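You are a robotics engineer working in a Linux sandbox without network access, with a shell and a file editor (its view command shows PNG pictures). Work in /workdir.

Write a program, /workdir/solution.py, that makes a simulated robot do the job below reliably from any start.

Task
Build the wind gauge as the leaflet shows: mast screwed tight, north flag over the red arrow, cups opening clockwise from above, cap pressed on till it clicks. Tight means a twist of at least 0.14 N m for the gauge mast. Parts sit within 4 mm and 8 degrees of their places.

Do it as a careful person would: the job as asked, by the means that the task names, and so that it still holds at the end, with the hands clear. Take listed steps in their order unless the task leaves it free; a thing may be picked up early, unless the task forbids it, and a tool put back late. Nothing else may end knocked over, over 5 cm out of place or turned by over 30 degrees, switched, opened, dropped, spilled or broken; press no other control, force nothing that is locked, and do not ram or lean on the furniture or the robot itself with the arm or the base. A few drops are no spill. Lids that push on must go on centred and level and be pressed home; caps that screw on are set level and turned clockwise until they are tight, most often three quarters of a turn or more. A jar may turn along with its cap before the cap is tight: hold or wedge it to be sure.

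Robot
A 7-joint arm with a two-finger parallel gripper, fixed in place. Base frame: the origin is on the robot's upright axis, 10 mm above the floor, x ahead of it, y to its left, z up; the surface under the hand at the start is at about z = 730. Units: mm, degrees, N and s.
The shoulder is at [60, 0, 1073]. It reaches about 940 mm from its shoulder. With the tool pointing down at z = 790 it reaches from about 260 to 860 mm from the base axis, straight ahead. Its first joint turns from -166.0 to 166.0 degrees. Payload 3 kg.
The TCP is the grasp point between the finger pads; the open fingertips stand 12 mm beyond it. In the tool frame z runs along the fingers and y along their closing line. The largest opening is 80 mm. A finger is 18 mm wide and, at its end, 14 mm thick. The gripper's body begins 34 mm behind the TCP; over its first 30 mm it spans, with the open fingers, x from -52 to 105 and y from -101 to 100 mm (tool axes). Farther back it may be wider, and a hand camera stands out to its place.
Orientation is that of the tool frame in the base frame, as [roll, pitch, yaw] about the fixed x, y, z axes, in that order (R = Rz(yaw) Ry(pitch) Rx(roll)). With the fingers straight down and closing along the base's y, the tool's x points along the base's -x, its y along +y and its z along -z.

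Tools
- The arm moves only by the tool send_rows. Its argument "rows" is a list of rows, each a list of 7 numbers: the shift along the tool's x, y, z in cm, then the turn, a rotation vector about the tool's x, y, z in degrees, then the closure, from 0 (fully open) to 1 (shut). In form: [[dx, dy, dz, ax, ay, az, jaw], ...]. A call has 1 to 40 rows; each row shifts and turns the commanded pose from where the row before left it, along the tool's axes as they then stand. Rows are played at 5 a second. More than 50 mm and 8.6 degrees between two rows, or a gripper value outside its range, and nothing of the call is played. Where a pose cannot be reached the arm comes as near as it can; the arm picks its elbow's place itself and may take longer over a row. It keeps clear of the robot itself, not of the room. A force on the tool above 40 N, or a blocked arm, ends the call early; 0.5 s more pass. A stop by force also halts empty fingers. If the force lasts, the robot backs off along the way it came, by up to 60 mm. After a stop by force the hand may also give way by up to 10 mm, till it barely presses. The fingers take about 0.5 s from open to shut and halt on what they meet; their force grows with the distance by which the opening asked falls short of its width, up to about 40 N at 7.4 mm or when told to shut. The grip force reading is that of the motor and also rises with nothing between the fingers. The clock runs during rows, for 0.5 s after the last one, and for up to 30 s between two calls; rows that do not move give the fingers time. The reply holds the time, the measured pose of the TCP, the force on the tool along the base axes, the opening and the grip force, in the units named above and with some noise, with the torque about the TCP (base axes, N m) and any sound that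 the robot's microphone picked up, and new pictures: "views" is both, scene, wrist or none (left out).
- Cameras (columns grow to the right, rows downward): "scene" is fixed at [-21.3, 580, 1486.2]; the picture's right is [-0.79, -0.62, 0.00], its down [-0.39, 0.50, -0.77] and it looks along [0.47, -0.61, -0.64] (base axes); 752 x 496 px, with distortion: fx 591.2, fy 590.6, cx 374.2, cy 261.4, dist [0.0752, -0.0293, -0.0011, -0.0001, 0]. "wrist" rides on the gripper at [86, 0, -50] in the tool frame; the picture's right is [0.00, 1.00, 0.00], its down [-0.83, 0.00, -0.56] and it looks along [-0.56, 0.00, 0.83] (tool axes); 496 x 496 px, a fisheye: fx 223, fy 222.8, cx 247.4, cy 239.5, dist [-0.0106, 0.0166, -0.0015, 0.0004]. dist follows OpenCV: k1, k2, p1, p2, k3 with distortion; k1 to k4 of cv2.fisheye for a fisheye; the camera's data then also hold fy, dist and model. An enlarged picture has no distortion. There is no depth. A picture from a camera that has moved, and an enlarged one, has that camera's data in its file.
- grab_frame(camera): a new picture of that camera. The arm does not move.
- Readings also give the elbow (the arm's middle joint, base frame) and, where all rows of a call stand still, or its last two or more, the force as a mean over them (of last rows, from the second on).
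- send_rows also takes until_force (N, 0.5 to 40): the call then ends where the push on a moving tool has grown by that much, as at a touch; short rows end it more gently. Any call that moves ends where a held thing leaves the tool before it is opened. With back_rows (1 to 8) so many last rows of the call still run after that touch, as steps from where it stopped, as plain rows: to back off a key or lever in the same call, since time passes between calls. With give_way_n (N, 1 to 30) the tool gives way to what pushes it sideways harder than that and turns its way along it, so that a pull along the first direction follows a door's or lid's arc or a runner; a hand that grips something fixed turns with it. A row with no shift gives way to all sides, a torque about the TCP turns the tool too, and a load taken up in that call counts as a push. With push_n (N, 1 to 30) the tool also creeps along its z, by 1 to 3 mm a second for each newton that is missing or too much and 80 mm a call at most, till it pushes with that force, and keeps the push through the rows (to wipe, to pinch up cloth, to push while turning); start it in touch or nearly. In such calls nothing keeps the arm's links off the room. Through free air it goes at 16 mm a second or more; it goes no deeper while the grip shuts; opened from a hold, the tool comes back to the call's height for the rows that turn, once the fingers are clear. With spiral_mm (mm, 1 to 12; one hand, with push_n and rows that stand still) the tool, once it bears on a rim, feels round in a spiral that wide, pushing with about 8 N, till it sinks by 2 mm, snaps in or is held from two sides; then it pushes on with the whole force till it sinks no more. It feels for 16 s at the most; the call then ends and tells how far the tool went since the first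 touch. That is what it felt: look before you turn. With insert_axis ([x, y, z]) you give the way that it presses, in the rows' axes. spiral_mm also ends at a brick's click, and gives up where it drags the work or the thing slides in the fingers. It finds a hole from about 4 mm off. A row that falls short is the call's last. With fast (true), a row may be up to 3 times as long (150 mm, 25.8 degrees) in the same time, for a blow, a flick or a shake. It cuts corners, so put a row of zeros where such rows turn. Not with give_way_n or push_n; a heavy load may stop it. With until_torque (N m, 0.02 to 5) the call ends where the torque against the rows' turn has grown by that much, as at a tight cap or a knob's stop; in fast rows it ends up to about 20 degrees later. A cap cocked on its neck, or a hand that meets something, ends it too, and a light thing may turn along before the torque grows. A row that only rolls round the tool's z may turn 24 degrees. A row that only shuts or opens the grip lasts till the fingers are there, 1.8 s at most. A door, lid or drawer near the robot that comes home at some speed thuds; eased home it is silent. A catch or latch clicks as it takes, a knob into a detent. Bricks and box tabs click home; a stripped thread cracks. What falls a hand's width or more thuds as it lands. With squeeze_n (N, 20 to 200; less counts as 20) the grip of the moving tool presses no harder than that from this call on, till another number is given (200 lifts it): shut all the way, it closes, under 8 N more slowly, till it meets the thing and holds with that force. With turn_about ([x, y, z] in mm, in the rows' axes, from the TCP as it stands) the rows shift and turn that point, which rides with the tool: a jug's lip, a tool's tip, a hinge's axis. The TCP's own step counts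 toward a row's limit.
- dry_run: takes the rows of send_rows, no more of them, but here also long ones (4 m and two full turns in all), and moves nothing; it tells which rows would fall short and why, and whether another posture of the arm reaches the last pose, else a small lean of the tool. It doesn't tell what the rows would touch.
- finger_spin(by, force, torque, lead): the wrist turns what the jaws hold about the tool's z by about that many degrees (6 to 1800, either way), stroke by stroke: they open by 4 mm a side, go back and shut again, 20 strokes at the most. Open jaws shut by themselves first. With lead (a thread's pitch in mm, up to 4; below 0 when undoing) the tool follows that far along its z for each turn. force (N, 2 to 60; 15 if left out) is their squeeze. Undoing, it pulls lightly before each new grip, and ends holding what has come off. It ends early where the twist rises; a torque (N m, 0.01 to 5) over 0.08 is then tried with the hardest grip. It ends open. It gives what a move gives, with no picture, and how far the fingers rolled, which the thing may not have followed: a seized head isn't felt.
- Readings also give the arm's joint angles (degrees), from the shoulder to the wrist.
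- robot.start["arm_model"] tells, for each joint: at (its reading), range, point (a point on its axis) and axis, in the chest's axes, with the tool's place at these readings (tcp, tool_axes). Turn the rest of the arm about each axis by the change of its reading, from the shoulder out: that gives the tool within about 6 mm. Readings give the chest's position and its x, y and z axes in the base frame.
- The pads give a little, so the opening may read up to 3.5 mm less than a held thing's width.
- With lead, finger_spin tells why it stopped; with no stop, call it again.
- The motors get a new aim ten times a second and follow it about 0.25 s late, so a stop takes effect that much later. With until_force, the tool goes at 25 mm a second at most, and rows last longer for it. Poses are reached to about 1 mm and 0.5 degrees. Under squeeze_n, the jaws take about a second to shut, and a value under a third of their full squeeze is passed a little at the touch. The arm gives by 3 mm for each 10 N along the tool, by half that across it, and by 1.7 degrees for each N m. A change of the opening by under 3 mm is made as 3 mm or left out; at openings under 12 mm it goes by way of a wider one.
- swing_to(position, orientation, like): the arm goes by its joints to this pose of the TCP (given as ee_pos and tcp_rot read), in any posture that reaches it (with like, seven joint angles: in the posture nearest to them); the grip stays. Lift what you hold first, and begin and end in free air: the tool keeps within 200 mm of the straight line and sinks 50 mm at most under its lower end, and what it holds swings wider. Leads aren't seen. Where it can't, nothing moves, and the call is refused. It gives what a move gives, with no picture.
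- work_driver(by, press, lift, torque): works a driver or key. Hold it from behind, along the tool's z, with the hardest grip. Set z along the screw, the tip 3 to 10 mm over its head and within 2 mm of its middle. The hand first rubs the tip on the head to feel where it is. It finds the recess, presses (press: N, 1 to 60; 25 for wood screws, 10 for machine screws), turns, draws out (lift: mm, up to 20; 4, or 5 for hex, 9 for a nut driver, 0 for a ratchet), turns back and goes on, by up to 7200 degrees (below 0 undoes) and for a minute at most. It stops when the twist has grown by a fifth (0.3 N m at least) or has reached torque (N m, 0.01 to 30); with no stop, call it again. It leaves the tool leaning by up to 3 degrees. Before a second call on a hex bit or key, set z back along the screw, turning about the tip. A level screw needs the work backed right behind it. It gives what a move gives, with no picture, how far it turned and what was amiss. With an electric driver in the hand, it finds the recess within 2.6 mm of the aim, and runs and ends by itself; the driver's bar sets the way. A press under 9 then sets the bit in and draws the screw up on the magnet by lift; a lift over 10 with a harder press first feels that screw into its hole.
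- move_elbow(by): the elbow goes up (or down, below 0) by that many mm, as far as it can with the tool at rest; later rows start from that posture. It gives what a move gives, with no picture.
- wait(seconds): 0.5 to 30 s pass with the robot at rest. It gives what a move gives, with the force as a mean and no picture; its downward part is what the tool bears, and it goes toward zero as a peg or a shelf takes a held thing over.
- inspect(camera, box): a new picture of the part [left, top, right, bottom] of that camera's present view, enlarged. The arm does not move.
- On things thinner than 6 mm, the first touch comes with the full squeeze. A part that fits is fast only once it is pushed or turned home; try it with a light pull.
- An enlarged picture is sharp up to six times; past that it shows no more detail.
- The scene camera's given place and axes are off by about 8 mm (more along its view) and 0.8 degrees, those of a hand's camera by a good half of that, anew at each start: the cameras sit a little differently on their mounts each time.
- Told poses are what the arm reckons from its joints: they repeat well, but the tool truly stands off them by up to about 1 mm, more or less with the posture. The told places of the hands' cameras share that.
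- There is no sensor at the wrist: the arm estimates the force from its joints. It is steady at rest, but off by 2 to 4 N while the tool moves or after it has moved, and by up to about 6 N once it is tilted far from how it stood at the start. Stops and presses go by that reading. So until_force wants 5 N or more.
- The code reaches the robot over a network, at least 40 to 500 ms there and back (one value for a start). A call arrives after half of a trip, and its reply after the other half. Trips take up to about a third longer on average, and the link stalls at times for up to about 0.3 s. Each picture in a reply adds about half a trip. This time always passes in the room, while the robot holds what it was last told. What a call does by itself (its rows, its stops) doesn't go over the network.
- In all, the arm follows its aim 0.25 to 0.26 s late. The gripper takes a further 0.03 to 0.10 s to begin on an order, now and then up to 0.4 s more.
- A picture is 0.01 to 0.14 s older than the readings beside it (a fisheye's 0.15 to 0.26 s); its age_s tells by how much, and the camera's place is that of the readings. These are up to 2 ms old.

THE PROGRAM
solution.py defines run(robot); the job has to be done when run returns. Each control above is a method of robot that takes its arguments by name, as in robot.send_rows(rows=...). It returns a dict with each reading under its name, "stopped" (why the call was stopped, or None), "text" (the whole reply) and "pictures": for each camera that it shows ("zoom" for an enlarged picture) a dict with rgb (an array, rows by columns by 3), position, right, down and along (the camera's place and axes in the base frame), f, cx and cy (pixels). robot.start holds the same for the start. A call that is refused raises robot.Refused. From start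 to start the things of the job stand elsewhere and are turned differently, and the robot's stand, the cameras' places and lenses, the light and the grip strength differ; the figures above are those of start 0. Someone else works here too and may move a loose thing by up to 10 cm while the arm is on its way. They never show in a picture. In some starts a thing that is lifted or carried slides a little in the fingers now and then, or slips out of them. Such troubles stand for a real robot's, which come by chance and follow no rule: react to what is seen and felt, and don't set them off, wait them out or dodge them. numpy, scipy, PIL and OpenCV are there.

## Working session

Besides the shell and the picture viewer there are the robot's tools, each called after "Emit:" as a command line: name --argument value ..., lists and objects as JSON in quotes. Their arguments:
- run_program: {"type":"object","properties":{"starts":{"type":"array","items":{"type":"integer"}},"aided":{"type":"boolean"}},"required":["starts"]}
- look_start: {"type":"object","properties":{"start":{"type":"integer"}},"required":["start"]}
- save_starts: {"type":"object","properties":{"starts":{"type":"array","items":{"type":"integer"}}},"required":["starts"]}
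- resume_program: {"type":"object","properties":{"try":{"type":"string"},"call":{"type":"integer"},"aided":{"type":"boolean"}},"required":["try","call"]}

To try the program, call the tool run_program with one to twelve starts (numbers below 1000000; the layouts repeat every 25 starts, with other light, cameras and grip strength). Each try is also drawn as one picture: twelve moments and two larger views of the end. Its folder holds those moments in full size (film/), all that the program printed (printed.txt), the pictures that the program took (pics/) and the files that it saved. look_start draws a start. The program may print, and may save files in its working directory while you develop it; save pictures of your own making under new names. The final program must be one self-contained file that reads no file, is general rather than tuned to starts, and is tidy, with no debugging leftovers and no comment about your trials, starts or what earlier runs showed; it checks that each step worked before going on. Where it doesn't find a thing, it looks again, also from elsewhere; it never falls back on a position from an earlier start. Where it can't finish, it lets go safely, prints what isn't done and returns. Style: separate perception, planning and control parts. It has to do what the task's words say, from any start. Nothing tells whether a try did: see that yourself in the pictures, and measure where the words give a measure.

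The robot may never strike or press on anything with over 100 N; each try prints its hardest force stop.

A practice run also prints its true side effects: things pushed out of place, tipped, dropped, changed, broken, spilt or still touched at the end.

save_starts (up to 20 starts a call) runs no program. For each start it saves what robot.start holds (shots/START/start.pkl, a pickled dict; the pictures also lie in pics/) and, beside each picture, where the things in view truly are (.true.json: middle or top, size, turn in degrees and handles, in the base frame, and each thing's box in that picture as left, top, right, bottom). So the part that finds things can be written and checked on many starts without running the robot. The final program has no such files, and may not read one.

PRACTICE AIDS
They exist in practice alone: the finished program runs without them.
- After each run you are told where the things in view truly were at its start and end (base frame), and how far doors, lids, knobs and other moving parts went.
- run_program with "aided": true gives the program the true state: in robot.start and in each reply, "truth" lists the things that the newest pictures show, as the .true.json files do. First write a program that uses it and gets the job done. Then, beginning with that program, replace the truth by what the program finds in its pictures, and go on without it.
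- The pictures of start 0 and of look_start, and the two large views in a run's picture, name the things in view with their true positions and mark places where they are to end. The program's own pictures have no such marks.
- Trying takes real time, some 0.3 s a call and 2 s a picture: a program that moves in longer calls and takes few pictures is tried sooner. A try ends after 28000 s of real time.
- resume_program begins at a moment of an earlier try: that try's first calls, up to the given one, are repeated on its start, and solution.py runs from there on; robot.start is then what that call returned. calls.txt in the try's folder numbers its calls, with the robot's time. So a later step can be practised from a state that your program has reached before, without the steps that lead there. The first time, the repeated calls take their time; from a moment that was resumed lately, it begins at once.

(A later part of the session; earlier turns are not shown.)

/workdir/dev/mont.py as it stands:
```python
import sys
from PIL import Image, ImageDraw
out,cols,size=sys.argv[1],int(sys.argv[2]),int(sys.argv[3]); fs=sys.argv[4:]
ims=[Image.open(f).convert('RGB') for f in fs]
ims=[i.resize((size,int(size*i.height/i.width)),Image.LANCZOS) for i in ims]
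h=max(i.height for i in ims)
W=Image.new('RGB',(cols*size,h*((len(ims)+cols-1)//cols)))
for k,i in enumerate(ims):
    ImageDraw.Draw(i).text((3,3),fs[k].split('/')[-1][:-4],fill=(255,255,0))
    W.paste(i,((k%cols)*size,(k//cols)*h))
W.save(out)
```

```bash
cd /workdir && cat src/54_handler.py src/46_leaflet.py
```

```text
# =============================================================================
# Control: taking parts and putting them in place
# =============================================================================

def centred(held, hold):
    """A part's pose in the hand once the closing pads have squared it up."""
    frame = held @ hold.frame
    normal = frame[:3, 1] * np.sign(frame[1, 1])
    squared = from_vector(np.r_[0, 0, 0, np.degrees(np.cross(normal, (0, 1, 0)))]) @ pose(axes=frame[:3, :3])
    return shift(frame[0, 3], 0, frame[2, 3]) @ squared @ inverse(hold.frame)


def next_probe(misses):
    """Where to feel for a seat's mouth, counted from where it is seen, after these (spot, depth sunk) misses.

    A miss that sank deeper than others has stuck on the chamfer, so the mouth is next to it.
    """
    offsets = np.array(list(itertools.product(np.linspace(-4.5, 4.5, 31), repeat=2)))

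    def chances(spots):
        return np.clip(1.8 - cdist(spots, offsets), 0, 0.9)

    belief = (2 + np.sum(offsets ** 2, axis=1)) ** -2
    for spot, sunk in misses:
        chance = chances([spot])[0]
        belief *= 1 - chance
        if sunk > min(other for _, other in misses) + 1.2:
            belief *= 0.1 + (chance > 0)
    return offsets[np.argmax(chances(offsets) @ belief)]


class Handler:
    """The hand's skills."""
    MOST_PROBES = 13
    # By so many degrees the hand can turn about the mast, with its camera between two arms of the cross.
    STROKE = 28

    def __init__(self, mover, scout, planner):
        self.mover, self.scout, self.planner = mover, scout, planner
        self.arm, self.world = mover.arm, scout.world
        self.grip = self.taken_from = self.bound_for = None

    @property
    def held_pose(self):
        return self.arm.tool @ self.mover.held

    @property
    def held_tip(self):
        """The point of the held part that goes into its seat first."""
        return apply(self.held_pose, (0, 0, self.mover.part.kind.shape.low[2]))

    def carry_out(self, transfer):
        self.pick(transfer)
        if transfer.goal.seat:
            self.insert(seat_goals(transfer.part.kind, [transfer.goal.seat]))
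        else:
            self.park(parking_goals([transfer.goal.pose]))

    @contextlib.contextmanager
    def _attempt_at(self, tool):
        """After a setback at this pose of the tool, plans prefer other poses."""
        try:
            yield
        except Setback:
            self.planner.shunned.append(tool)
            raise

    def pick(self, transfer):
        """Takes the part and lifts it clear."""
        arm, part, grip = self.arm, transfer.part, transfer.grip
        with self._attempt_at(part.pose @ grip.tool):
            arm.set_opening(grip.opening)
            self.mover.hover(transfer.way_in)
            self.scout.sight_from_above(part, (part.pose @ grip.tool)[:3, 3])
            self._lower_onto(part, part.pose @ grip.tool)
            self._shut_on(grip.hold)
            log("shut", arm.opening, grip.hold.width, to_vector(inverse(part.pose @ grip.tool) @ arm.tool))  # dev
            self.grip, self.taken_from, self.bound_for, arm.sounds = grip, part.pose, None, ""
            if not self._holds():
                arm.set_opening(grip.opening)
                raise Setback(f"the jaws missed the {part.kind.name}")
            self.mover.part, self.mover.held = part, centred(inverse(arm.tool) @ part.pose, grip.hold)
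            part.pose, part.seat, part.mounted = None, None, False
            if arm.nudge(30 * UP, force=15):
                raise Setback(f"the {part.kind.name} has not come up with the hand")
            self.check_hold()

    def _lower_onto(self, part, tool):
        """Lowers the open hand to the grip; where the fingertips have to go down to the tray, until they touch it."""
        arm, out = self.arm, way_out(tool)
        is_low = Load(arm.opening).clearance(self.world.obstacles((part,)), shift(*-2 * out) @ tool, 1.0) < 0
        if not arm.feel(shift(*5 * out) @ tool):
            arm.nudge(tool[:3, 3] - 2.5 * is_low * out - arm.tool[:3, 3], speed=6, force=6)
        if (arm.tool[:3, 3] - tool[:3, 3]) @ out > 3:
            raise Knock(f"the fingers met something above the {part.kind.name}")

    def _shut_on(self, hold):
        """Shuts the jaws; in a rough hold step by step, and giving way if a fingertip rides up the part."""
        arm = self.arm
        for opening in np.arange(arm.opening - 4, 12, -4) if hold.is_rough else ():
            arm.set_opening(opening, hold.squeeze)
            log("step", opening, arm.opening, arm.force)  # dev
            if arm.force[2] > 9:
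                arm.glide(shift(z=0.2 * arm.force[2]) @ arm.tool, speed=20)
            elif arm.opening > opening + 2:
                break
        arm.set_opening(0, hold.squeeze)

    def _holds(self):
        hold = self.grip.hold
        return max(0 if hold.is_rough else hold.width - 4, 0.6) < self.arm.opening < hold.width + 2.5

    def check_hold(self):
        """Measures how the part lies in the hand, and returns the view in which it did."""
        arm, kind = self.arm, self.mover.part.kind
        arm.settle()
        if not self._holds():
            raise Setback(f"the {kind.name} has slipped")
        if self.grip.hold.is_rough:
            return None
        view = self.scout.picture(0.7 * self.held_pose[:3, 3] + 0.3 * arm.tool[:3, 3],
                                  35 + 0.45 * np.linalg.norm(self.mover.held[:3, 3]))
        score, held = locate_held(kind, self.mover.held, arm.tool, view)
        show("held " + kind.name, [view], kind.shape, arm.tool @ held, score, to_vector(held @ inverse(self.mover.held)), arm.opening)  # dev
        if score < LIKELY - 0.1:
            raise Setback(f"the {kind.name} has turned in the fingers")
        self.mover.held = held
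        return view

    def carry(self, goals):
        """Brings the held part over one of the goals, and returns that goal."""
        part = self.mover.part
        grip = replace(self.grip, tool=inverse(self.mover.held))
        for transfer in self.planner.placements(part, [grip], goals, margin=-2.2)[:10]:
            way = self.planner.way_to_place(transfer)
            if way:
                self.bound_for = transfer.goal.seat
                with contextlib.suppress(NoWay), self._attempt_at(way.poses[-1]):
                    self.mover.hover(way)
                    return transfer.goal
        self.planner.shunned.append(self.taken_from @ self.grip.tool)
        raise Setback(f"the {part.kind.name} can't be brought to its place in this grip")

    def release(self):
        """Opens the jaws and draws the fingers off the part."""
        self.mover.part.pose = self.held_pose
        self.mover.part = self.mover.held = None
        self.arm.set_opening(max(release_opening(self.grip.hold), self.arm.opening + 6))
        self.arm.nudge(25 * way_out(self.arm.tool), force=12)

    def park(self, goals):
        """Lays the held part down on the tray."""
        goal = self.carry(goals)
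        self.arm.nudge(goal.pose[:3, 3] - UP - self.held_pose[:3, 3], speed=12, force=6)
        self.release()

    def insert(self, goals):
        """Puts the held part into its seat, probing round the mouth where it doesn't go in at once."""
        part, goal, misses = self.mover.part, self.carry(goals), []
        seat, depth = goal.seat, goal.lift - HEADROOM
        place = inverse(seat.pose) @ goal.pose
        with self._attempt_at(goal.pose @ inverse(self.mover.held)):
            for _ in range(self.MOST_PROBES):
                self.scout.sight_carrier(seat.carrier, self.check_hold())
                if gap(goal.pose, seat.pose @ place)[0] > 8:
                    goal = self.carry([replace(goal, pose=seat.pose @ place)])
                    self.scout.sight_carrier(seat.carrier, self.check_hold())
                mouth = seat.pose @ shift(*next_probe(misses), depth) @ place
                sunk = self._enter(mouth, depth)
                if self._is_caught(seat, depth, sunk, misses):
                    break
                misses.append((apply(inverse(seat.pose), self.held_tip)[:2], sunk))
                self.arm.nudge(UP * (mouth[2, 3] + HEADROOM - 2 - self.held_pose[2, 3]), force=15)
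            else:
                raise Setback(f"the {part.kind.name} doesn't find its way in")
            self._slide_down(mouth @ shift(z=-depth), beyond=4 * (depth > seat.depth - 0.1))
        self.release()
        part.pose, part.seat = seat.pose @ shift(z=seat.proud), seat

    def _enter(self, mouth, depth):
        """Lines the part up over its pose at the seat's mouth, and pushes; returns how far it went past that."""
        arm, kind = self.arm, self.mover.part.kind
        push = depth - 0.5 if kind.has_tenon else min(depth, 7)

        def way_to(height):
            return apply(mouth, (0, 0, height + kind.shape.low[2])) - self.held_tip

        lined_up = mouth @ shift(z=HEADROOM - 3) @ inverse(self.mover.held)
        if gap(mouth, self.held_pose)[1] > 0.8 and arm.feel(lined_up, speed=12):
            return 0.0
        for height in (6, 3):
            arm.nudge(way_to(height), speed=12)
        log("align", -way_to(0), gap(mouth, self.held_pose)[1], arm.force)  # dev
        arm.nudge(way_to(1) * (0.7, 0.7, 1), -(1 + push) * mouth[:3, 2], speed=5, force=7)
        log("enter", -way_to(0), arm.force, arm.stopped)  # dev
        return way_to(0)[2]

    def _is_caught(self, seat, depth, sunk, misses):
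        """Whether the held part, which has sunk so far past the seat's mouth, is inside it.

        An arm that spins on the mast tips or turns aside under a tenon that misses, so there it takes more proof.
        """
        if seat.carrier.kind not in SPINNERS:
            return sunk > max(min(depth / 2, 4.5), 2 + min((other for _, other in misses), default=0))
        if sunk < 9:
            return False
        self.scout.sight_carrier(seat.carrier, self.check_hold())
        return np.all(np.abs(apply(inverse(seat.pose), self.held_tip)[:2]) < (6.5, 4))

    def _slide_down(self, target, beyond):
        """Lowers the part along what guides it, easing off any push from the side."""
        arm, axis = self.arm, target[:3, 2]

        def left():
            return (self.held_pose[:3, 3] - target[:3, 3]) @ axis

        for force in (10, 10, 20):
            stopped = False
            while left() > 5 and not stopped:
                ease = 0.1 * arm.force * (1, 1, 0) * (np.linalg.norm(arm.force[:2]) > 3)
                stopped = arm.nudge(ease - axis * min(left() - 3, 25), speed=20, force=force)
                log("down", (self.held_pose - target)[:3, 3], arm.force, arm.stopped)  # dev
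            if left() <= 5:
                arm.nudge(-axis * (left() + beyond), speed=6, force=force)
                log("home", (self.held_pose - target)[:3, 3], arm.force, arm.stopped)  # dev
            if np.linalg.norm((self.held_pose - target)[:2, 3]) > 7:
                break
            if left() < 2.5 or not self._holds():
                return
        raise Setback(f"the {self.mover.part.kind.name} sticks on its way down")

    def let_go(self):
        """After a setback: lays down what the hand still holds, or notes where to look for it first.

        A part that was lost over its seat may have dropped into it.
        """
        arm, part, seat = self.arm, self.mover.part, self.bound_for
        if part is None:
            return
        arm.set_opening(0, self.grip.hold.squeeze)
        if arm.opening > 0.6:
            with contextlib.suppress(Setback):
                turns = [*self.planner.tray_rests(part.kind), pose(axes=self.taken_from[:3, :3])]
                poses = [T for rest in turns for T in self.planner.parking_poses(part, rest)] + [self.taken_from]
                return self.park(parking_goals(poses, np.linspace(0, 6, len(poses))))
            if self._holds():
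                arm.nudge(UP * (self.world.tray[2, 3] - arm.tool[2, 3]), force=6)
        below = np.r_[self.held_pose[:2, 3], self.world.tray[2, 3]]
        self.release()
        if seat and np.linalg.norm((seat.pose[:3, 3] - below)[:2]) < 60:
            part.pose, part.seat = seat.pose, seat
        else:
            part.pose = set_down(part.kind.shape, part.kind.rests[0], below)

    def _reach_for(self, ways, opening):
        """Brings the empty hand along the first of the ways up to its last leg, and returns the pose at its end."""
        for way in itertools.islice(ways, 5):
            with contextlib.suppress(NoWay):
                self.arm.set_opening(opening)
                self.mover.hover(way)
                return way.poses[-1]
        raise NoWay("the hand has no way to the mast")

    def screw_tight(self, mast):
        """Spins the mast down by the rod, then tightens it by the foot, where the pads have more leverage."""
        is_snug = self._spin_down(mast)
        mast.pose = mast.seat.pose
        self.scout.measure_carrier(mast.seat.carrier)
        if not is_snug and not (self.scout.measure(mast) and mast.seat.misfit(mast)[1] < 1.5):
            raise Setback("the mast doesn't go down its thread")
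        self._tighten(mast)

    def _spin_down(self, mast):
        """Turns the rod clockwise; tells whether the thread's end was felt twice running, before the grip slipped."""
        arm, stops = self.arm, 0
        tool = self._reach_for(self.planner.ways_from_above(mast.seat.pose @ shift(z=MAST_LENGTH - 12), 20), 20)
        with self._attempt_at(tool):
            self._lower_onto(mast, tool)
        for angle in (540, 540, 420, 150, 90, 90):
            arm.spin(by=angle, force=60, lead=THREAD_PITCH, torque=SNUG_TWIST)
            log("spin", arm.text.split("fingers rolled")[1], (arm.tool - tool)[:3, 3], angle_between(arm.tool[:3, 2], -UP))  # dev
            stops = stops + 1 if "torque asked" in (arm.stopped or "") else 0
            if stops == 2:
                break
            drift = inverse(tool) @ arm.tool
            arm.feel(tool @ shift(z=drift[2, 3]) @ turn("z", heading(drift[:3, 0])))
        arm.nudge(35 * UP)
        return stops == 2

    def _tighten(self, mast):
        """Turns the foot clockwise in strokes that go far past tight, so that the pads slip on it like a clutch."""
        arm, foot = self.arm, mast.seat.pose @ shift(z=MAST_FOOT - 12)
        tool = self._reach_for(self.planner.ways_from_aside(foot, 30, self.STROKE), 30)
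        with self._attempt_at(tool):
            self._lower_onto(mast, tool)
            for _ in range(4):
                arm.set_opening(0, TIGHTENING_SQUEEZE)
                arm.settle()
                step = to_vector(inverse(arm.tool) @ foot @ turn("z", -1) @ inverse(foot) @ arm.tool)
                has_turned = 16 < arm.opening < 22 and not arm.play([step] * self.STROKE, until_force=15)
                log("stroke", has_turned, arm.opening, arm.force, arm.text.split("gripper_force")[1][:7], angle_between(arm.tool[:3, 2], -UP))  # dev
                arm.set_opening(30)
                if not has_turned or arm.feel(tool):
                    raise Setback("the hand can't turn the mast's foot")

    def press_home(self, cap):
        """Presses on the cap with the shut fingers, ever harder, until it clicks."""
        arm = self.arm

        def has_clicked():
            return "snap" in arm.sounds or "click" in arm.sounds

        top = cap.seat.pose @ shift(z=cap.seat.misfit(cap)[1] + CAP_HEIGHT)
        tool = self._reach_for(self.planner.ways_from_above(top @ shift(z=FINGERTIP + 2), 0), 0)
        for force in (18, 27, 34):
            arm.nudge(tool[:3, 3] - 25 * UP - arm.tool[:3, 3], speed=5, force=force)
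            log("press", (arm.tool - tool)[:3, 3], arm.sounds)  # dev
            if has_clicked():
                break
        arm.nudge(25 * UP)
        if not has_clicked():
            raise Setback("the cap doesn't click")
        cap.pose = cap.seat.pose


# =============================================================================
# Planning: the steps of the leaflet
# =============================================================================

class Assembly:
    """Which part goes where, in the leaflet's order.

    A lying flag has to be brought in from the side, past an empty arm of the cross. So the
    south flag goes in last, from above, and is stood up in a holder while that can still be done.
    """

    def __init__(self, planner):
        self.planner, self.world = planner, planner.world
        base, cross, mast, boom, rotor = self.world.base, *map(self.world.part, (CROSS, MAST, BOOM, ROTOR))

        def on_mast(level, yaw=0.0, **more):
            return [Seat(mast, shift(z=level - SQUARE_TOP) @ turn("z", yaw), MAST_TOP - level, **more)]

        self.compass = {flag: slot(cross, -90 * k, CROSS_REACH) for k, flag in enumerate(FLAGS)}
        self.racks = [slot(holder) for holder in self.world.holders]
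        vane_slots = [slot(boom, angle, reach) for angle in (0, 180) for reach in (BOOM_REACH, -BOOM_REACH)]
        self.stands = {**dict.fromkeys(FLAGS, list(self.compass.values())), POINTER: vane_slots, TAIL: vane_slots}
        seats = {CROSS: [Seat(base, shift(z=BOSS_TOP), SQUARE_TOP - BOSS_TOP, askew=1.6)],
                 MAST: [Seat(base, shift(z=SQUARE_TOP), STUD_TOP - SQUARE_TOP, (THREAD_LENGTH,), THREAD_LENGTH)],
                 **{flag: [self.compass[flag]] for flag in (NORTH, WEST, EAST, SOUTH)},
                 BEARING: on_mast(BEARING_LEVEL, drops=tuple(range(0, 49, 8))),
                 BOOM: on_mast(BOOM_LEVEL),
                 POINTER: [vane_slots[2]],
                 TAIL: [vane_slots[0]],
                 SLEEVE: on_mast(SLEEVE_LEVEL, drops=(0, 6, 12, 20)),
                 ROTOR: on_mast(ROTOR_LEVEL, yaw=90),
                 CUP: [slot(rotor, angle, ROTOR_REACH) for angle in (0, 120, 240)],
                 CAP: on_mast(CAP_LEVEL, drops=(2, 4), proud=2)}
        self.cleared = set()
        self.steps = {part: seats[kind] for kind in seats for part in self.world.parts if part.kind is kind}

    def seats(self, part):
        """The seats that are left for this part."""
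        taken = [other.seat for other in self.world.parts if other.mounted and other is not part]
        return [seat for seat in self.steps[part] if seat not in taken]

    def _roomy(self, part, seats):
        """Those of the seats in which the part would touch nothing else."""
        def room(seat):
            obstacles = self.world.obstacles(without=(part, seat.carrier))
            return min(obstacles.clearance(part.kind.shape, seat.pose @ shift(z=4) @ twin, 4)
                       for twin in part.kind.twins())

        return [seat for seat in seats if room(seat) >= 4]

    def free_racks(self, part):
        """The three free holders that are farthest from the other loose flags."""
        flags = [other.middle for other in self.world.loose_parts() if other.kind in FLAGS and other is not part]
        return sorted(self._roomy(part, self.racks),
                      key=lambda seat: -min((np.linalg.norm(seat.pose[:3, 3] - flag) for flag in flags), default=0))[:3]

    def _toward(self, part, seats):
        """The next transfer of the part toward one of the seats; on the way it may be stood in another slot."""
        stands = [seat for seat in self.stands.get(part.kind, ()) if seat not in (*seats, part.seat)]
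        if part.kind.has_tenon and part.seat not in self.racks:
            stands += [seat for seat in self.racks if seat not in seats]
        stopovers = seat_goals(part.kind, self._roomy(part, stands), cost=3.0)
        return self.planner.toward(part, seat_goals(part.kind, seats) + stopovers)

    def next_transfer(self, part, seats):
        return self._toward(part, seats) or self.make_room(part, seats)

    def aside(self, part):
        """A transfer that takes the part out of the way. What stands in a holder only goes to another."""
        part.seat = part.seat or next((seat for seat in self.racks if seat.holds(part)), None)
        return self.planner.aside(part, [seat for seat in self.free_racks(part) if seat is not part.seat])

    def make_room(self, part, seats):
        """The transfer that takes away the neighbour which is most in the part's way, or None. None is taken twice."""
        def hindrance(other):
            corners = apply(other.pose, other.kind.shape.corners)
            distances = cdist(corners[:, :2], [part.middle[:2], seats[0].pose[:2, 3]]).min(axis=1)
            return np.max(2 * (corners[:, 2] - self.world.tray[2, 3]) - distances)

        def blocks(other):
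            with self.world.supposing(other):
                return self._toward(part, seats) is not None

        loose = [other for other in self.world.loose_parts() if other is not part and (other, part) not in self.cleared]
        loose = sorted(loose, key=hindrance, reverse=True)[:5]
        flags = [other for other in map(self.world.part, (EAST, WEST)) if other.mounted and part.kind in FLAGS]
        nearest = [other for other in loose[:2] if hindrance(other) > -60]
        return next(filter(None, map(self.aside, itertools.chain(filter(blocks, flags + loose), nearest))), None)

    def hemmed_in(self):
        """The parts that lie so near the base that the growing gauge would keep the hand from them."""
        parts = []
        with self.world.supposing():
            for k, (part, seats) in enumerate(self.steps.items()):
                if part.pose is not None and np.linalg.norm((part.middle - self.world.base.middle)[:2]) < 330:
                    if len(self.planner.picks(part)) < 25:
                        parts.append(part)
                part.pose = seats[k % len(seats)].pose
        return parts
```

```bash
cd /workdir && P=runs/036_start161/pics; python3 dev/mont.py /tmp/m.png 5 384 $P/{885,893,899,905,906,911,912,919,922,925,928,931,934,937,940,943,947,950,953,957}_zoom.png
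```

```text
Traceback (most recent call last):
  File "/workdir/dev/mont.py", line 4, in <module>
    ims=[Image.open(f).convert('RGB') for f in fs]
         ~~~~~~~~~~^^^
FileNotFoundError: [Errno 2] No such file or directory: 'runs/036_start161/pics/885_zoom.png'
```

View /tmp/m.png

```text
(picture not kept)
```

```bash
cd /workdir && P=runs/036_start161/pics; F=$(ls $P | grep png | awk -F_ '$1>=878 && $1<=960' | sort -n | head -20 | sed "s#^#$P/#"); echo $F | tr ' ' '\n' | xargs -n1 basename | tr '\n' ' '; python3 dev/mont.py /tmp/m2.png 5 384 $F
```

```text
880_zoom.png 883_zoom.png 886_zoom.png 889_zoom.png 892_zoom.png 895_zoom.png 901_zoom.png 907_zoom.png 914_zoom.png 925_zoom.png 928_zoom.png 931_zoom.png 934_zoom.png 937_zoom.png 940_zoom.png 943_zoom.png 946_zoom.png 951_zoom.png 957_zoom.png 
```

View /tmp/m2.png

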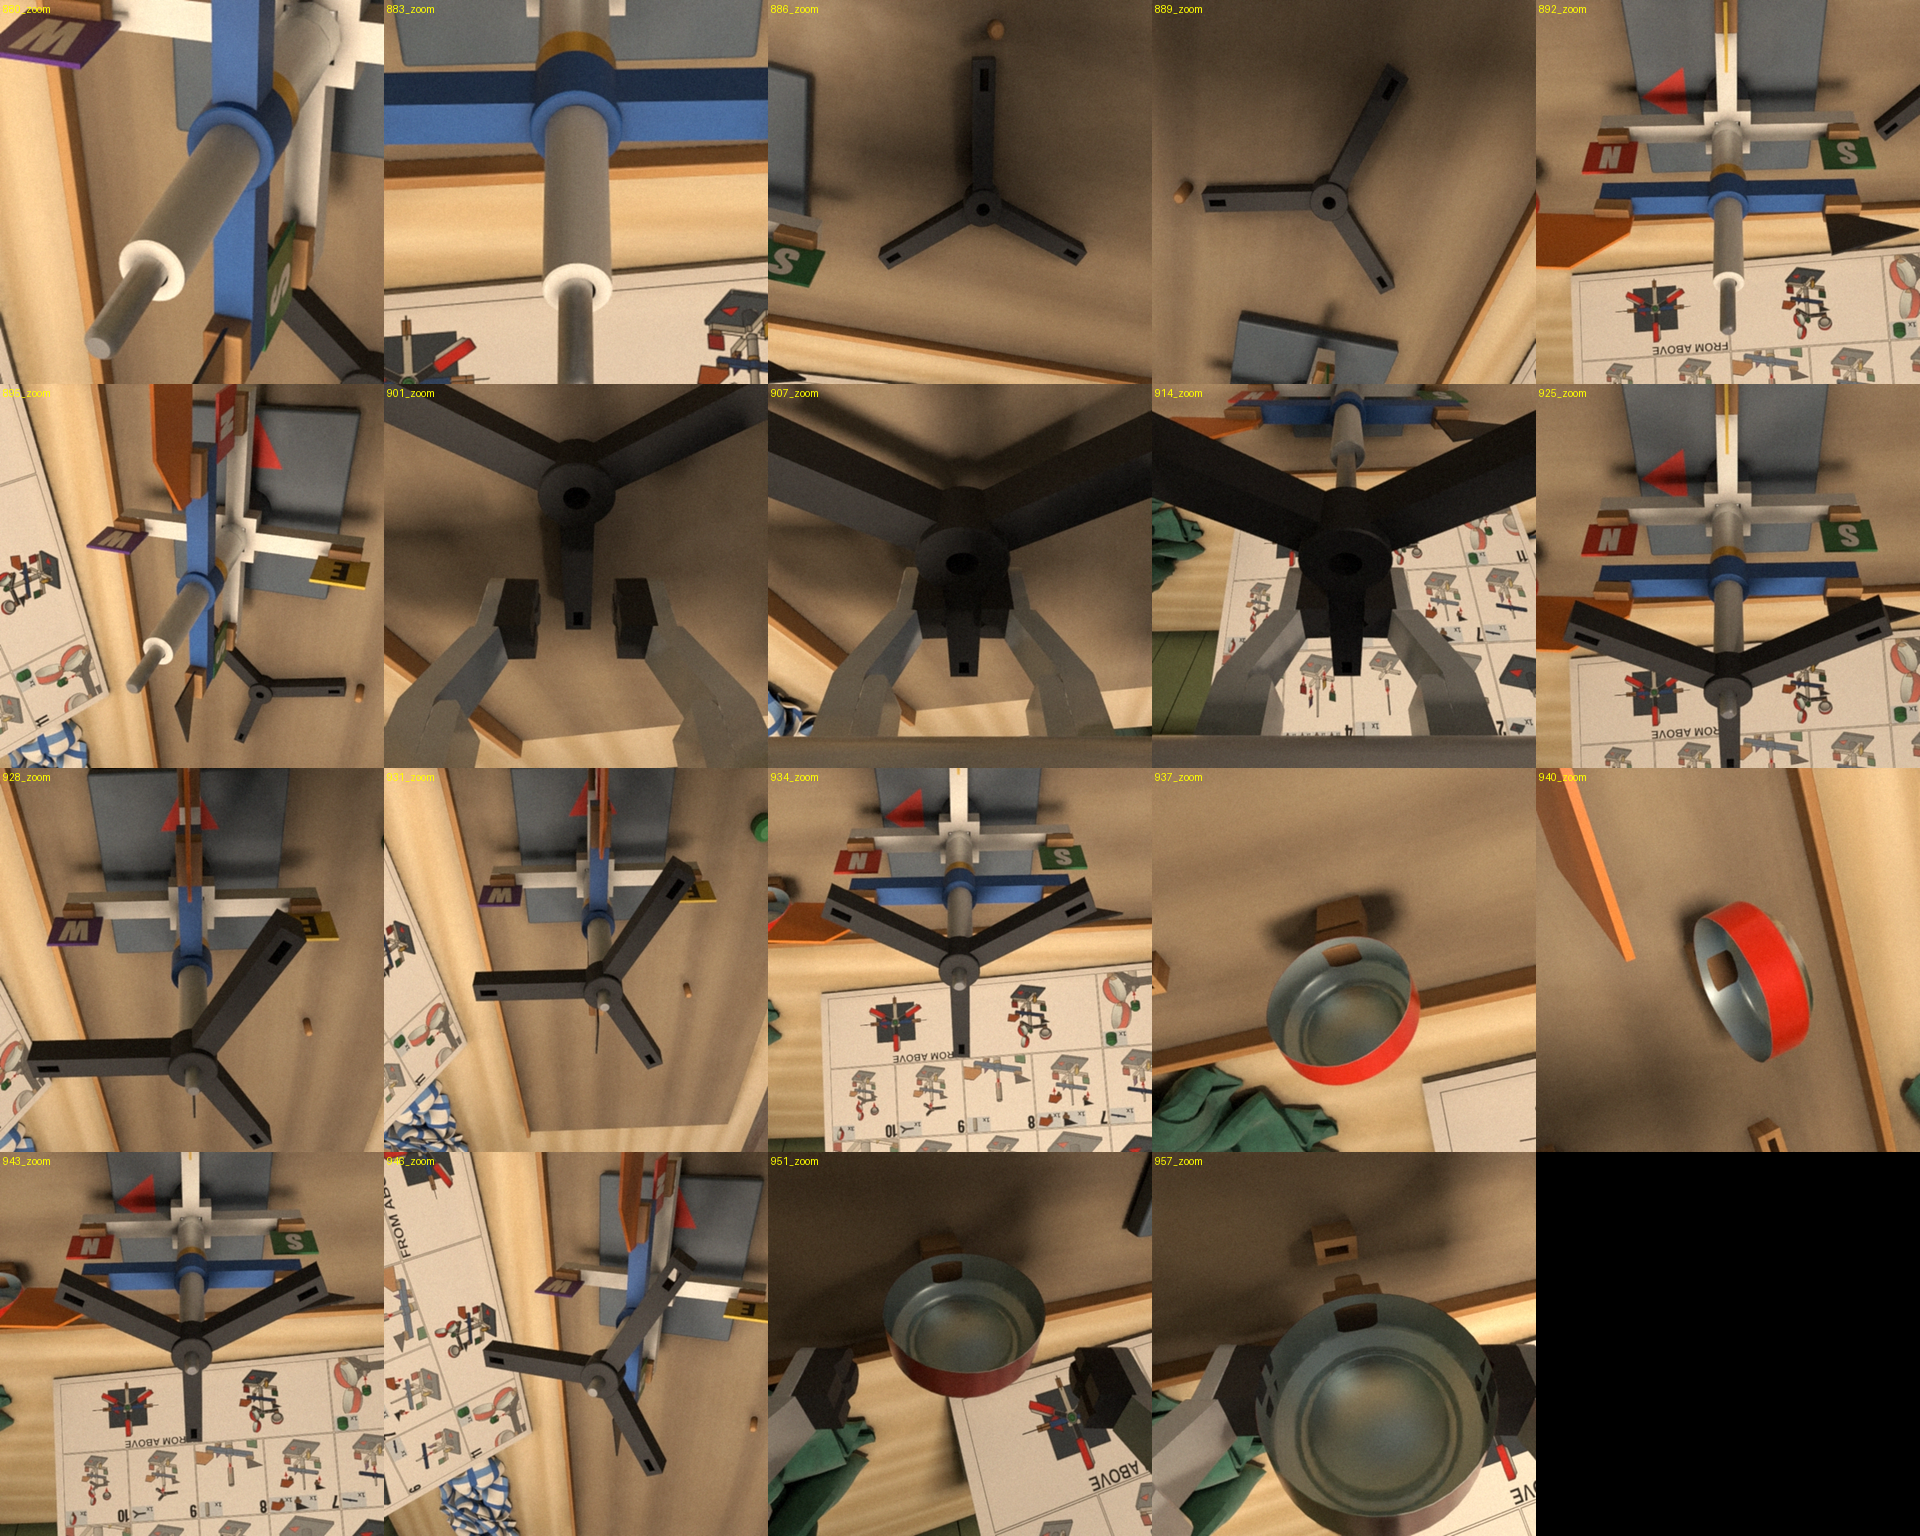

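```bash
cd /workdir && P=runs/036_start161/pics; F=$(ls $P | grep png | awk -F_ '$1>=958 && $1<=1020' | sort -n | head -12 | sed "s#^#$P/#"); echo $F | tr ' ' '\n' | xargs -n1 basename | tr '\n' ' '; python3 dev/mont.py /tmp/m2.png 4 480 $F
```

```text
964_zoom.png 965_zoom.png 970_zoom.png 971_zoom.png 978_zoom.png 981_zoom.png 984_zoom.png 987_zoom.png 990_zoom.png 993_zoom.png 996_zoom.png 999_zoom.png 
```

View /tmp/m2.png

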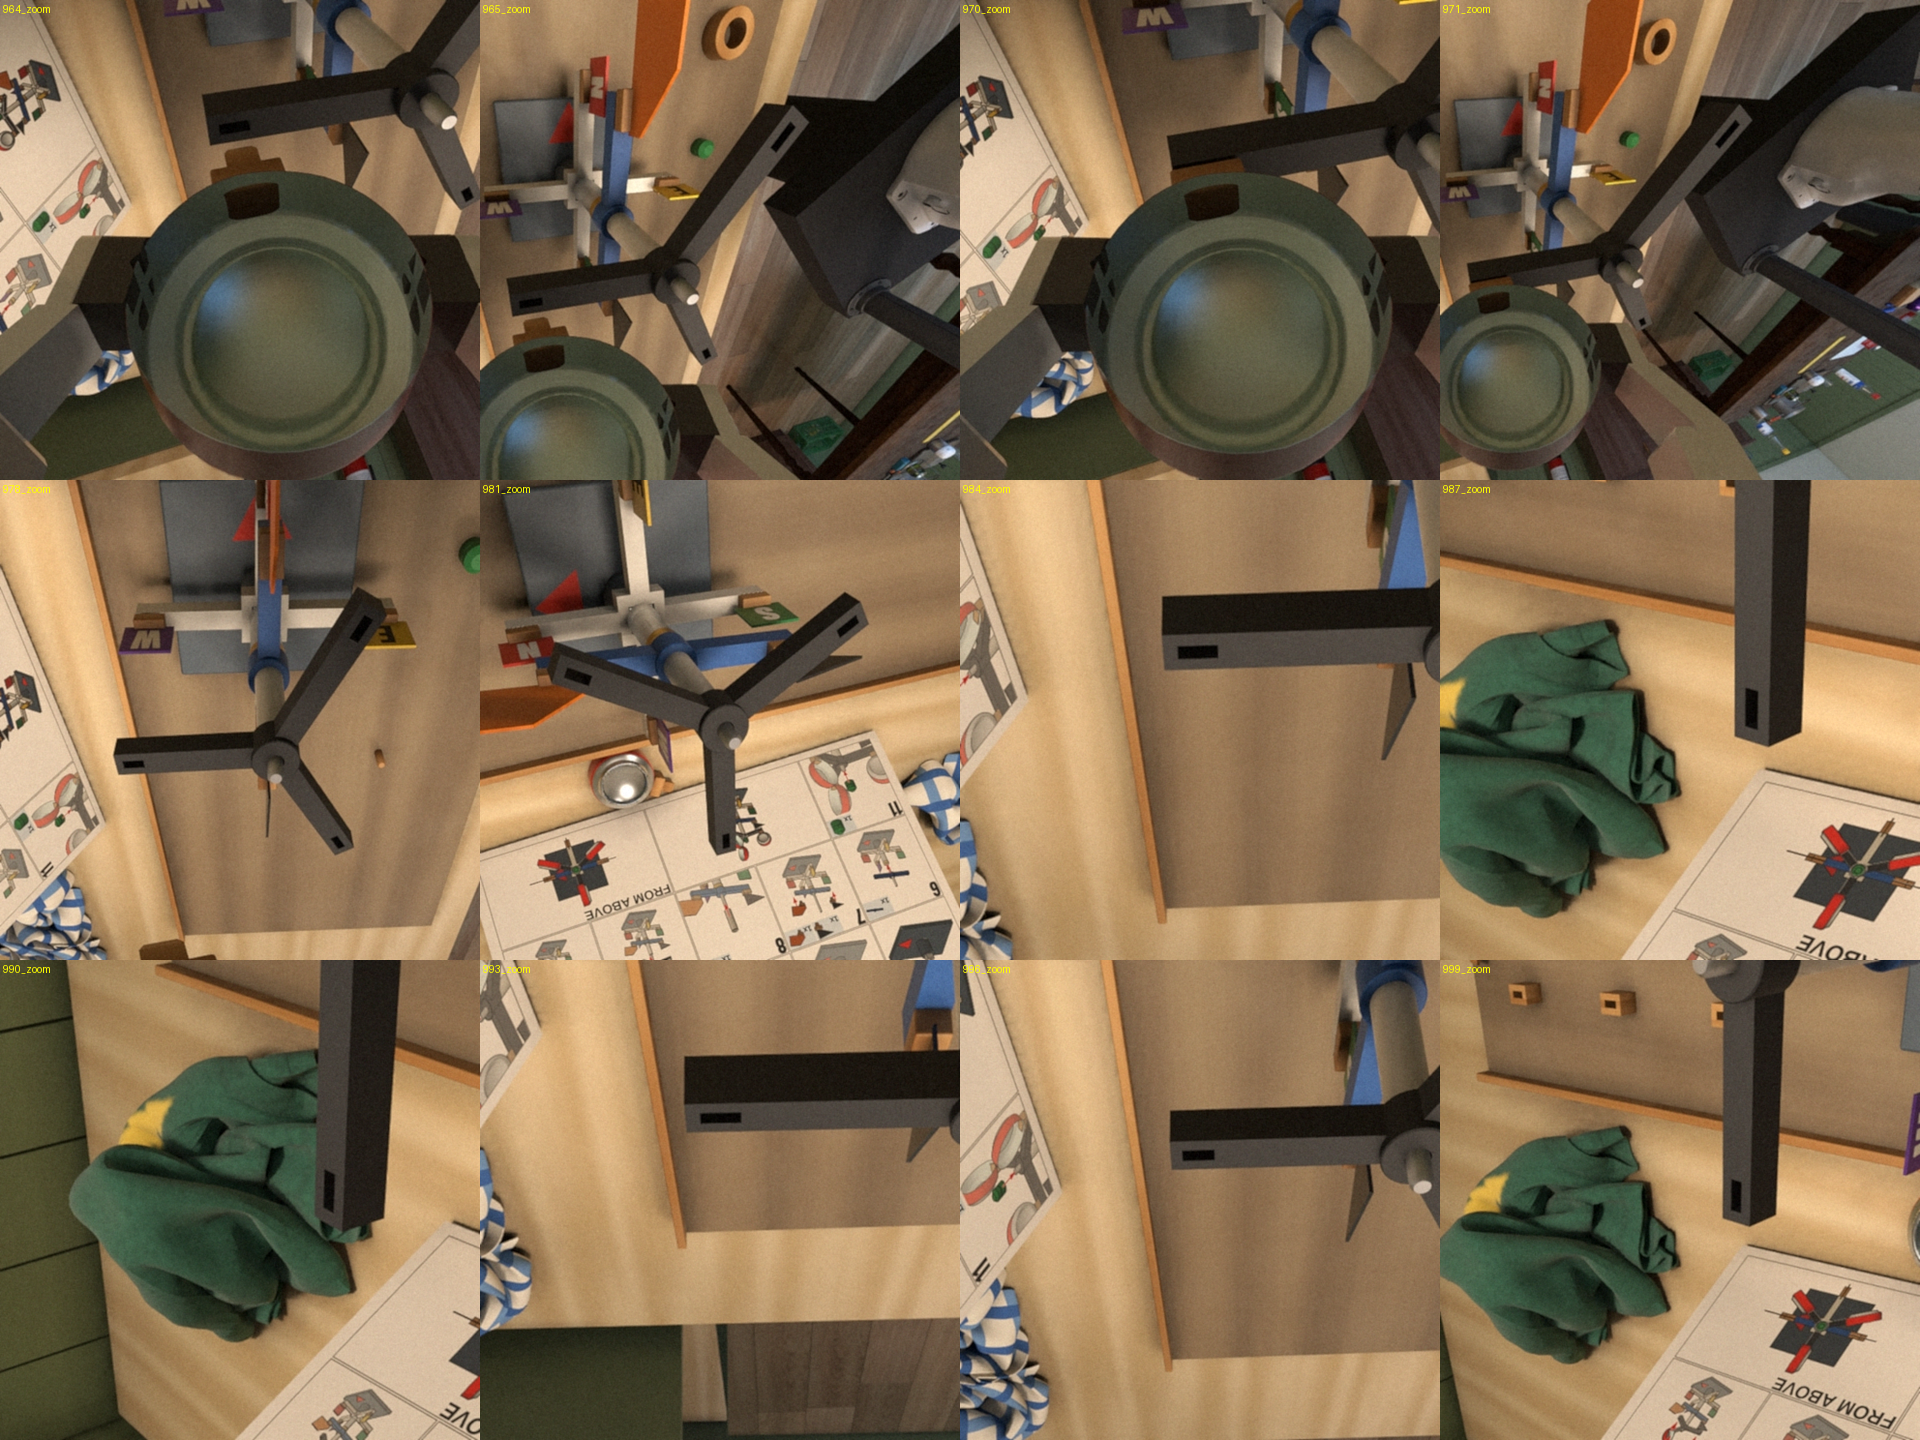

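```bash
cd /workdir && cat src/52_scout.py
```

```text
# =============================================================================
# Control: looking for things
# =============================================================================

BENCH_LEVEL = 745.0
SPOT_SPACING = 50


def grid_of_spots(half_length, half_width):
    return np.array([(x, y, 0) for x in range(-half_length, half_length + 1, SPOT_SPACING)
                     for y in range(-half_width, half_width + 1, SPOT_SPACING)])


def find_base(arm, cameras, kinematics):
    """The base's rough pose, from the scene camera or else from the wrist camera swept over the bench."""
    def views():
        yield cameras.scene()
        start = arm.joints
        for swing in (0, 30, 60, -30):
            posture = start + (swing, 0, 0, -15, 0, 15, 0)
            arm.swing(kinematics.tool_at(posture), posture)
            arm.settle()
            yield cameras.wrist(apply(arm.tool, (-50, 0, 330)), 300)
            yield cameras.scene()

    for view in views():
        fits = search(BASE, [view], red_spots(view, BENCH_LEVEL), 55)
        if fits and fits[0][0] > 0.45:
            return upright(fits[0][1])
    raise Setback("the base is nowhere to be seen")


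class Scout:
    """Moves the wrist camera about and keeps the world up to date."""

    def __init__(self, mover, cameras):
        self.mover, self.cameras = mover, cameras
        self.arm, self.router, self.world = mover.arm, mover.router, mover.router.world
        self.mistaken = []
        self.slants = itertools.cycle(((0, 0), (25, 0), (30, 70), (30, -70)))

    def picture(self, point, radius, without=()):
        """A view from where the hand is, in which the hand and the other known things are accounted for."""
        view = self.cameras.wrist(point, radius)
        view.blockers.append((hand_outline(round(self.arm.opening)), self.arm.tool))
        for shape, T in self.world.bodies(without):
            view.account_for(shape, T)
        return view

    def sights(self, point, pitch, bearing=0.0, loose=False):
        """(Line of sight, cost) pairs near the line that leans by pitch toward a bearing counted from the arm's."""
        outward = heading(point - self.router.kinematics.shoulder)

        def sight(lean, way):
            return (turn("z", outward + way) @ turn("y", -lean))[:3, 2] * -1

        wanted = sight(pitch, bearing)
        others = [sight(lean, way) for lean in range(12, 65, 12) for way in range(0, 360, 30)]
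        return [(s, angle_between(s, wanted) / 12) for s in [wanted] + others if loose or angle_between(s, wanted) < 35]

    def look(self, point, radius, distance, sights, without=()):
        """A view of the ball about the point along one of the sights, or None if the arm reaches none."""
        self.mover.withdraw()
        for farther in (1, 1.2):
            postures = self.router.viewpoints(point, distance * farther, sights, self.cameras.mount, self.arm.joints,
                                              self.mover.load)
            for posture in itertools.islice(postures, 4):
                with contextlib.suppress(NoWay):
                    self.mover.travel(posture)
                    self.arm.settle()
                    return self.picture(point, radius, without)
        return None

    def views_of(self, part, T, pitch, radius, count, without=()):
        """Clear views of a part at this pose, from well apart. A cup has to show which way it faces."""
        shape = part.kind.shape
        point, marks = apply(T, shape.middle), apply(T, thinned(shape.skin, 30))
        others = [(other, inverse(P)) for other, P in self.world.bodies((part,))
                  if np.linalg.norm((apply(P, other.middle) - point)[:2]) < 250
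                  and apply(P, other.corners)[:, 2].max() > point[2] + 8]

        def drawback(sight):
            hidden = [other.hides(apply(back, point - 300 * sight), apply(back, marks)) for other, back in others]
            is_edge_on = part.kind is CUP and abs(sight @ T[:3, 1]) < 0.62
            return abs(angle_between(sight, -UP) - pitch) / 15 + 5 * np.any(hidden, axis=0).mean() + 2.2 * is_edge_on

        sights = [(s, drawback(s)) for s, _ in self.sights(point, pitch, loose=True)]
        views = []
        for _ in range(count):
            view = self.look(point, radius, 290, sorted(sights, key=lambda s: s[1])[:36], (part, *without))
            if view is not None:
                views.append(view)
                sights = [(s, cost) for s, cost in sights if angle_between(s, point - view.eye) > 27]
        return views

    def measure_base(self):
        """Finds the base's exact pose and, with it, how the wrist camera truly sits and how it tints things."""
        point = apply(self.world.tray, (0, 0, 30))
        view = self.look(point, 150, 400, self.sights(point, 20))
        fits = search(BASE, [self._bare(view)], [self.world.tray[:3, 3]], 70) if view else []
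        if not fits or fits[0][0] < LIKELY:
            raise Setback("the base is not where the first look showed it")
        self.world.lay_out(upright(fits[0][1]))
        point = apply(self.world.tray, (0, 0, 30))
        self.arm.set_opening(44)
        views, pad_views = [], []
        for pitch, bearing in ((45, 0), (42, 70), (25, 140), (25, -140), (42, -70)):
            view = self.look(point, 92, 300, self.sights(point, pitch, bearing))
            if view:
                views.append(self._bare(view))
                pad_views.append((self.cameras.wrist(self.arm.tool[:3, 3], 45), self.arm.tool, self.arm.opening))
        result = calibrate(views, self.world.tray, pad_views)
        if result is None:
            raise Setback("the views of the base don't agree")
        self.cameras.error, self.cameras.gains = result[0], white_balance(views, result[1])
        self.world.lay_out(result[1])
        for view in views: view.camera = view.told @ result[0]  # dev
        show("base", views, BASE.shape, self.world.tray, to_vector(self.cameras.error))  # dev

    @staticmethod
    def _bare(view):
        """The view with only the hand accounted for."""
        del view.blockers[1:]
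        return view

    def measure_leaflet(self):
        point = apply(self.world.tray, (0, 260, 100))
        view = self.look(point, 300, 480, self.sights(point, 45))
        self.world.leaflet = view and locate_leaflet(view, self.world.tray)
        show("leaflet", [view], LEAFLET.shape, self.world.leaflet)  # dev

    def _likelihood(self, part):
        """A function that tells how likely a pose is for the part.

        The part has to be on the bench, in nothing else and not where it was sought in vain.
        It is seldom far off the tray, and with nothing to prop it, it seldom hovers or, if a vane, stands on edge.
        """
        shape, others = part.kind.shape, self.world.bodies((part,))
        barred = [spot for kind, spot in self.mistaken if kind is part.kind]
        barred += [apply(P, shape.middle) for other, P in others if other is shape]

        def likelihood(T):
            points, middle = apply(T, thinned(shape.skin, 100)), apply(T, shape.middle)
            lowest = apply(T, shape.corners)[:, 2].min() - self.world.tray[2, 3]
            gaps = np.array([other.distance(apply(inverse(P), points)) for other, P in others])
            possible = (TABLE_LEVEL - 12 < lowest < MAST_TOP and np.mean(gaps < -1.5, axis=1).max() < 0.3
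                        and all(np.linalg.norm(spot - middle) > 15 for spot in barred))
            is_odd = gaps.min() > 3 and (lowest > 8 or part.kind in (TAIL, POINTER) and abs(T[2, 1]) < 0.4)
            off_tray = GROUND[0].distance(apply(inverse(self.world.tray), [middle]) * (1, 1, 0))[0]
            return possible * (0.65 if is_odd else 1) * np.clip(1.1 - off_tray / 400, 0.75, 1)

        return likelihood

    def _take_stock(self, parts, views, spots):
        """Finds the parts in wide views, one after the other; returns those whose places are in doubt.

        A doubtful fit doesn't overrule where a part was last seen. The searches
        are long, so a call after each keeps the link to the robot from falling silent.
        """
        last_poses = [part.pose for part in parts]
        for part in parts:
            part.pose = part.seat = None
        for view in views if self.world.leaflet is not None else ():
            view.account_for(LEAFLET.shape, self.world.leaflet)
        doubtful = []
        for part, last in zip(parts, last_poses):
            guesses = homes(part.kind, self.world.tray) + [last] * (last is not None)
            score, T = locate(part.kind, views, guesses, spots, 0.72 * SPOT_SPACING, self._likelihood(part))
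            log("stock", part.kind.name, round(score, 2), T)  # dev
            part.pose = T if score > LIKELY else None
            if score < CERTAIN + 0.04:
                doubtful.append(part)
                part.pose = part.pose if last is None else last
            for view in views if part.pose is not None else ():
                view.account_for(part.kind.shape, part.pose)
            self.arm.settle()
        show_all("stock", views, self.world)  # dev
        return doubtful

    def survey(self):
        """Looks over the whole bench, each time at another slant; returns the loose parts whose places are in doubt."""
        slant = next(self.slants)
        loose = [part for part in self.world.parts if not part.mounted and part is not self.mover.part]
        points = apply(self.world.tray, [(x, -25, 10) for x in range(-380, 381, 190)])
        views = [self.look(point, 235, 430, self.sights(point, *slant), loose) for point in points[::-1]]
        spots = apply(self.world.tray, grid_of_spots(580, 225))
        return self._take_stock(loose, [view for view in views if view], spots)

    def look_around(self, point):
        """Looks for the loose parts near a point, and for those that are lost."""
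        loose = [part for part in self.world.parts if not part.mounted and part is not self.mover.part
                 and (part.pose is None or np.linalg.norm((part.middle - point)[:2]) < 130)]
        point = np.r_[point[:2], self.world.tray[2, 3]]
        view = self.look(point, 190, 400, self.sights(point, 0), loose)
        if view:
            self._take_stock(loose, [view], point + grid_of_spots(125, 125))

    def examine(self, part):
        """Measures a loose part from near by, twice if it doesn't lie as expected; tells whether it is there."""
        radius = max(70, part.kind.shape.radius + 20)
        for _ in range(2):
            views = self.views_of(part, part.pose, 25, radius, 2)
            spot, flatness = np.r_[part.middle[:2], self.world.tray[2, 3]], abs(part.pose[2, 1])
            score, T = locate(part.kind, views, [part.pose], [spot], radius - 40, self._likelihood(part), enough=0.75)
            show("examine " + part.kind.name, views, part.kind.shape, T, score)  # dev
            part.pose = T if score > SURE - 0.08 else None
            if part.pose is None or np.linalg.norm((part.middle - spot)[:2]) < 20 and abs(T[2, 1]) > flatness - 0.3:
                break
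        return part.pose is not None

    def measure(self, part, least=LIKELY, pitch=40):
        """Measures a part that sits in a seat or carries one; tells whether it is there."""
        kind = part.kind
        views = self.views_of(part, part.pose, pitch, max(45, kind.shape.radius + 15), 2)
        if part.seat:
            is_screwed_down = kind is MAST and part.mounted
            score, T = locate_seated(kind, part.pose, views, () if is_screwed_down else np.r_[-3, 3:part.seat.depth:3])
        else:
            score, T = locate_standing(kind, part.pose, views)
        if not kind.period:
            T = T @ turn("z", heading((inverse(T) @ part.pose)[:3, 0]))
        show("measure " + kind.name, views, kind.shape, T, score, to_vector(inverse(part.pose) @ T))  # dev
        if score > least:
            self.world.move(part, T)
        return score > least

    def measure_carrier(self, carrier):
        """Measures a carrier; where it isn't clearly seen, the base may have been moved with all that is on it."""
        if self.measure(carrier, SURE - 0.05):
            return
        base = self.world.base
        views = self.views_of(base, base.pose, 35, 190, 2, [part for part in self.world.parts if part.seat])
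        fits = search(BASE, views, [base.pose[:3, 3]], 110)
        if fits and fits[0][0] > LIKELY and np.any(np.greater(gap(fits[0][1], base.pose), (8, 4))):
            self.world.move(base, upright(fits[0][1]))
        self.measure(base)
        if not self.measure(carrier, pitch=28):
            raise Setback(f"the {carrier.kind.name} is not where it was")

    def is_seated(self, part):
        """Whether a part sits in its seat. A look that says no is checked from elsewhere."""
        expected, least = part.pose, LIKELY if part.kind.has_tenon else LIKELY + 0.1
        for pitch in (40, 58):
            self.world.move(part, expected)
            if self.measure(part, least, pitch) and part.seat.holds(part, loosely=True):
                return True
        return False

    def sight_from_above(self, part, point):
        """Corrects a part's pose by a look at the point where the hand is about to take it."""
        shape = part.kind.shape
        self.arm.settle()
        view = self.picture(point, min(shape.radius + 25, 60), (part,))
        score, T = locate_below(part.kind, part.pose, view)
        show("hover " + part.kind.name, [view], shape, T, score, to_vector(inverse(part.pose) @ T))  # dev
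        if score < LIKELY - 0.05:
            raise Setback(f"the {part.kind.name} is no longer where it lay")
        part.pose = T

    def sight_carrier(self, carrier, view):
        """Corrects a carrier's pose by the view from the hand's place over its seat."""
        kind = carrier.kind
        views = [view] + ([self.picture(carrier.pose[:3, 3], kind.shape.radius + 5)] if kind in SPINNERS else [])
        for view in views:
            view.blockers = [(other, T) for other, T in view.blockers if T is not carrier.pose]
            view.blockers.append((self.mover.part.kind.shape, self.arm.tool @ self.mover.held))
        score, T = locate_carrier(kind, carrier.pose, views)
        show("carrier " + kind.name, views, kind.shape, T, score, to_vector(inverse(carrier.pose) @ T))  # dev
        if score > LIKELY:
            self.world.move(carrier, T)

    def pin_down(self, part):
        """Makes sure of a part's pose. One that has left its seat unseen is sought there again the next time."""
        seat = part.seat
        if seat:
            self.measure_carrier(seat.carrier)
            if self.is_seated(part):
                return
        part.seat = None
        if not self._track_down(part):
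            part.seat, part.pose = seat, seat and seat.pose
            raise Lost(f"the {part.kind.name} is nowhere to be seen")

    def _track_down(self, part):
        """Looks ever more widely for a loose part; tells whether it is found."""
        last = None if part.pose is None else part.middle
        if last is not None and self.examine(part):
            return True
        searches = [functools.partial(self.look_around, last)] * (last is not None)
        for widen in searches + [self.survey] * 2:
            widen()
            if part.pose is not None:
                spot = part.middle
                if self.examine(part):
                    return True
                self.mistaken = [*self.mistaken[-8:], (part.kind, spot)]
        return False
```

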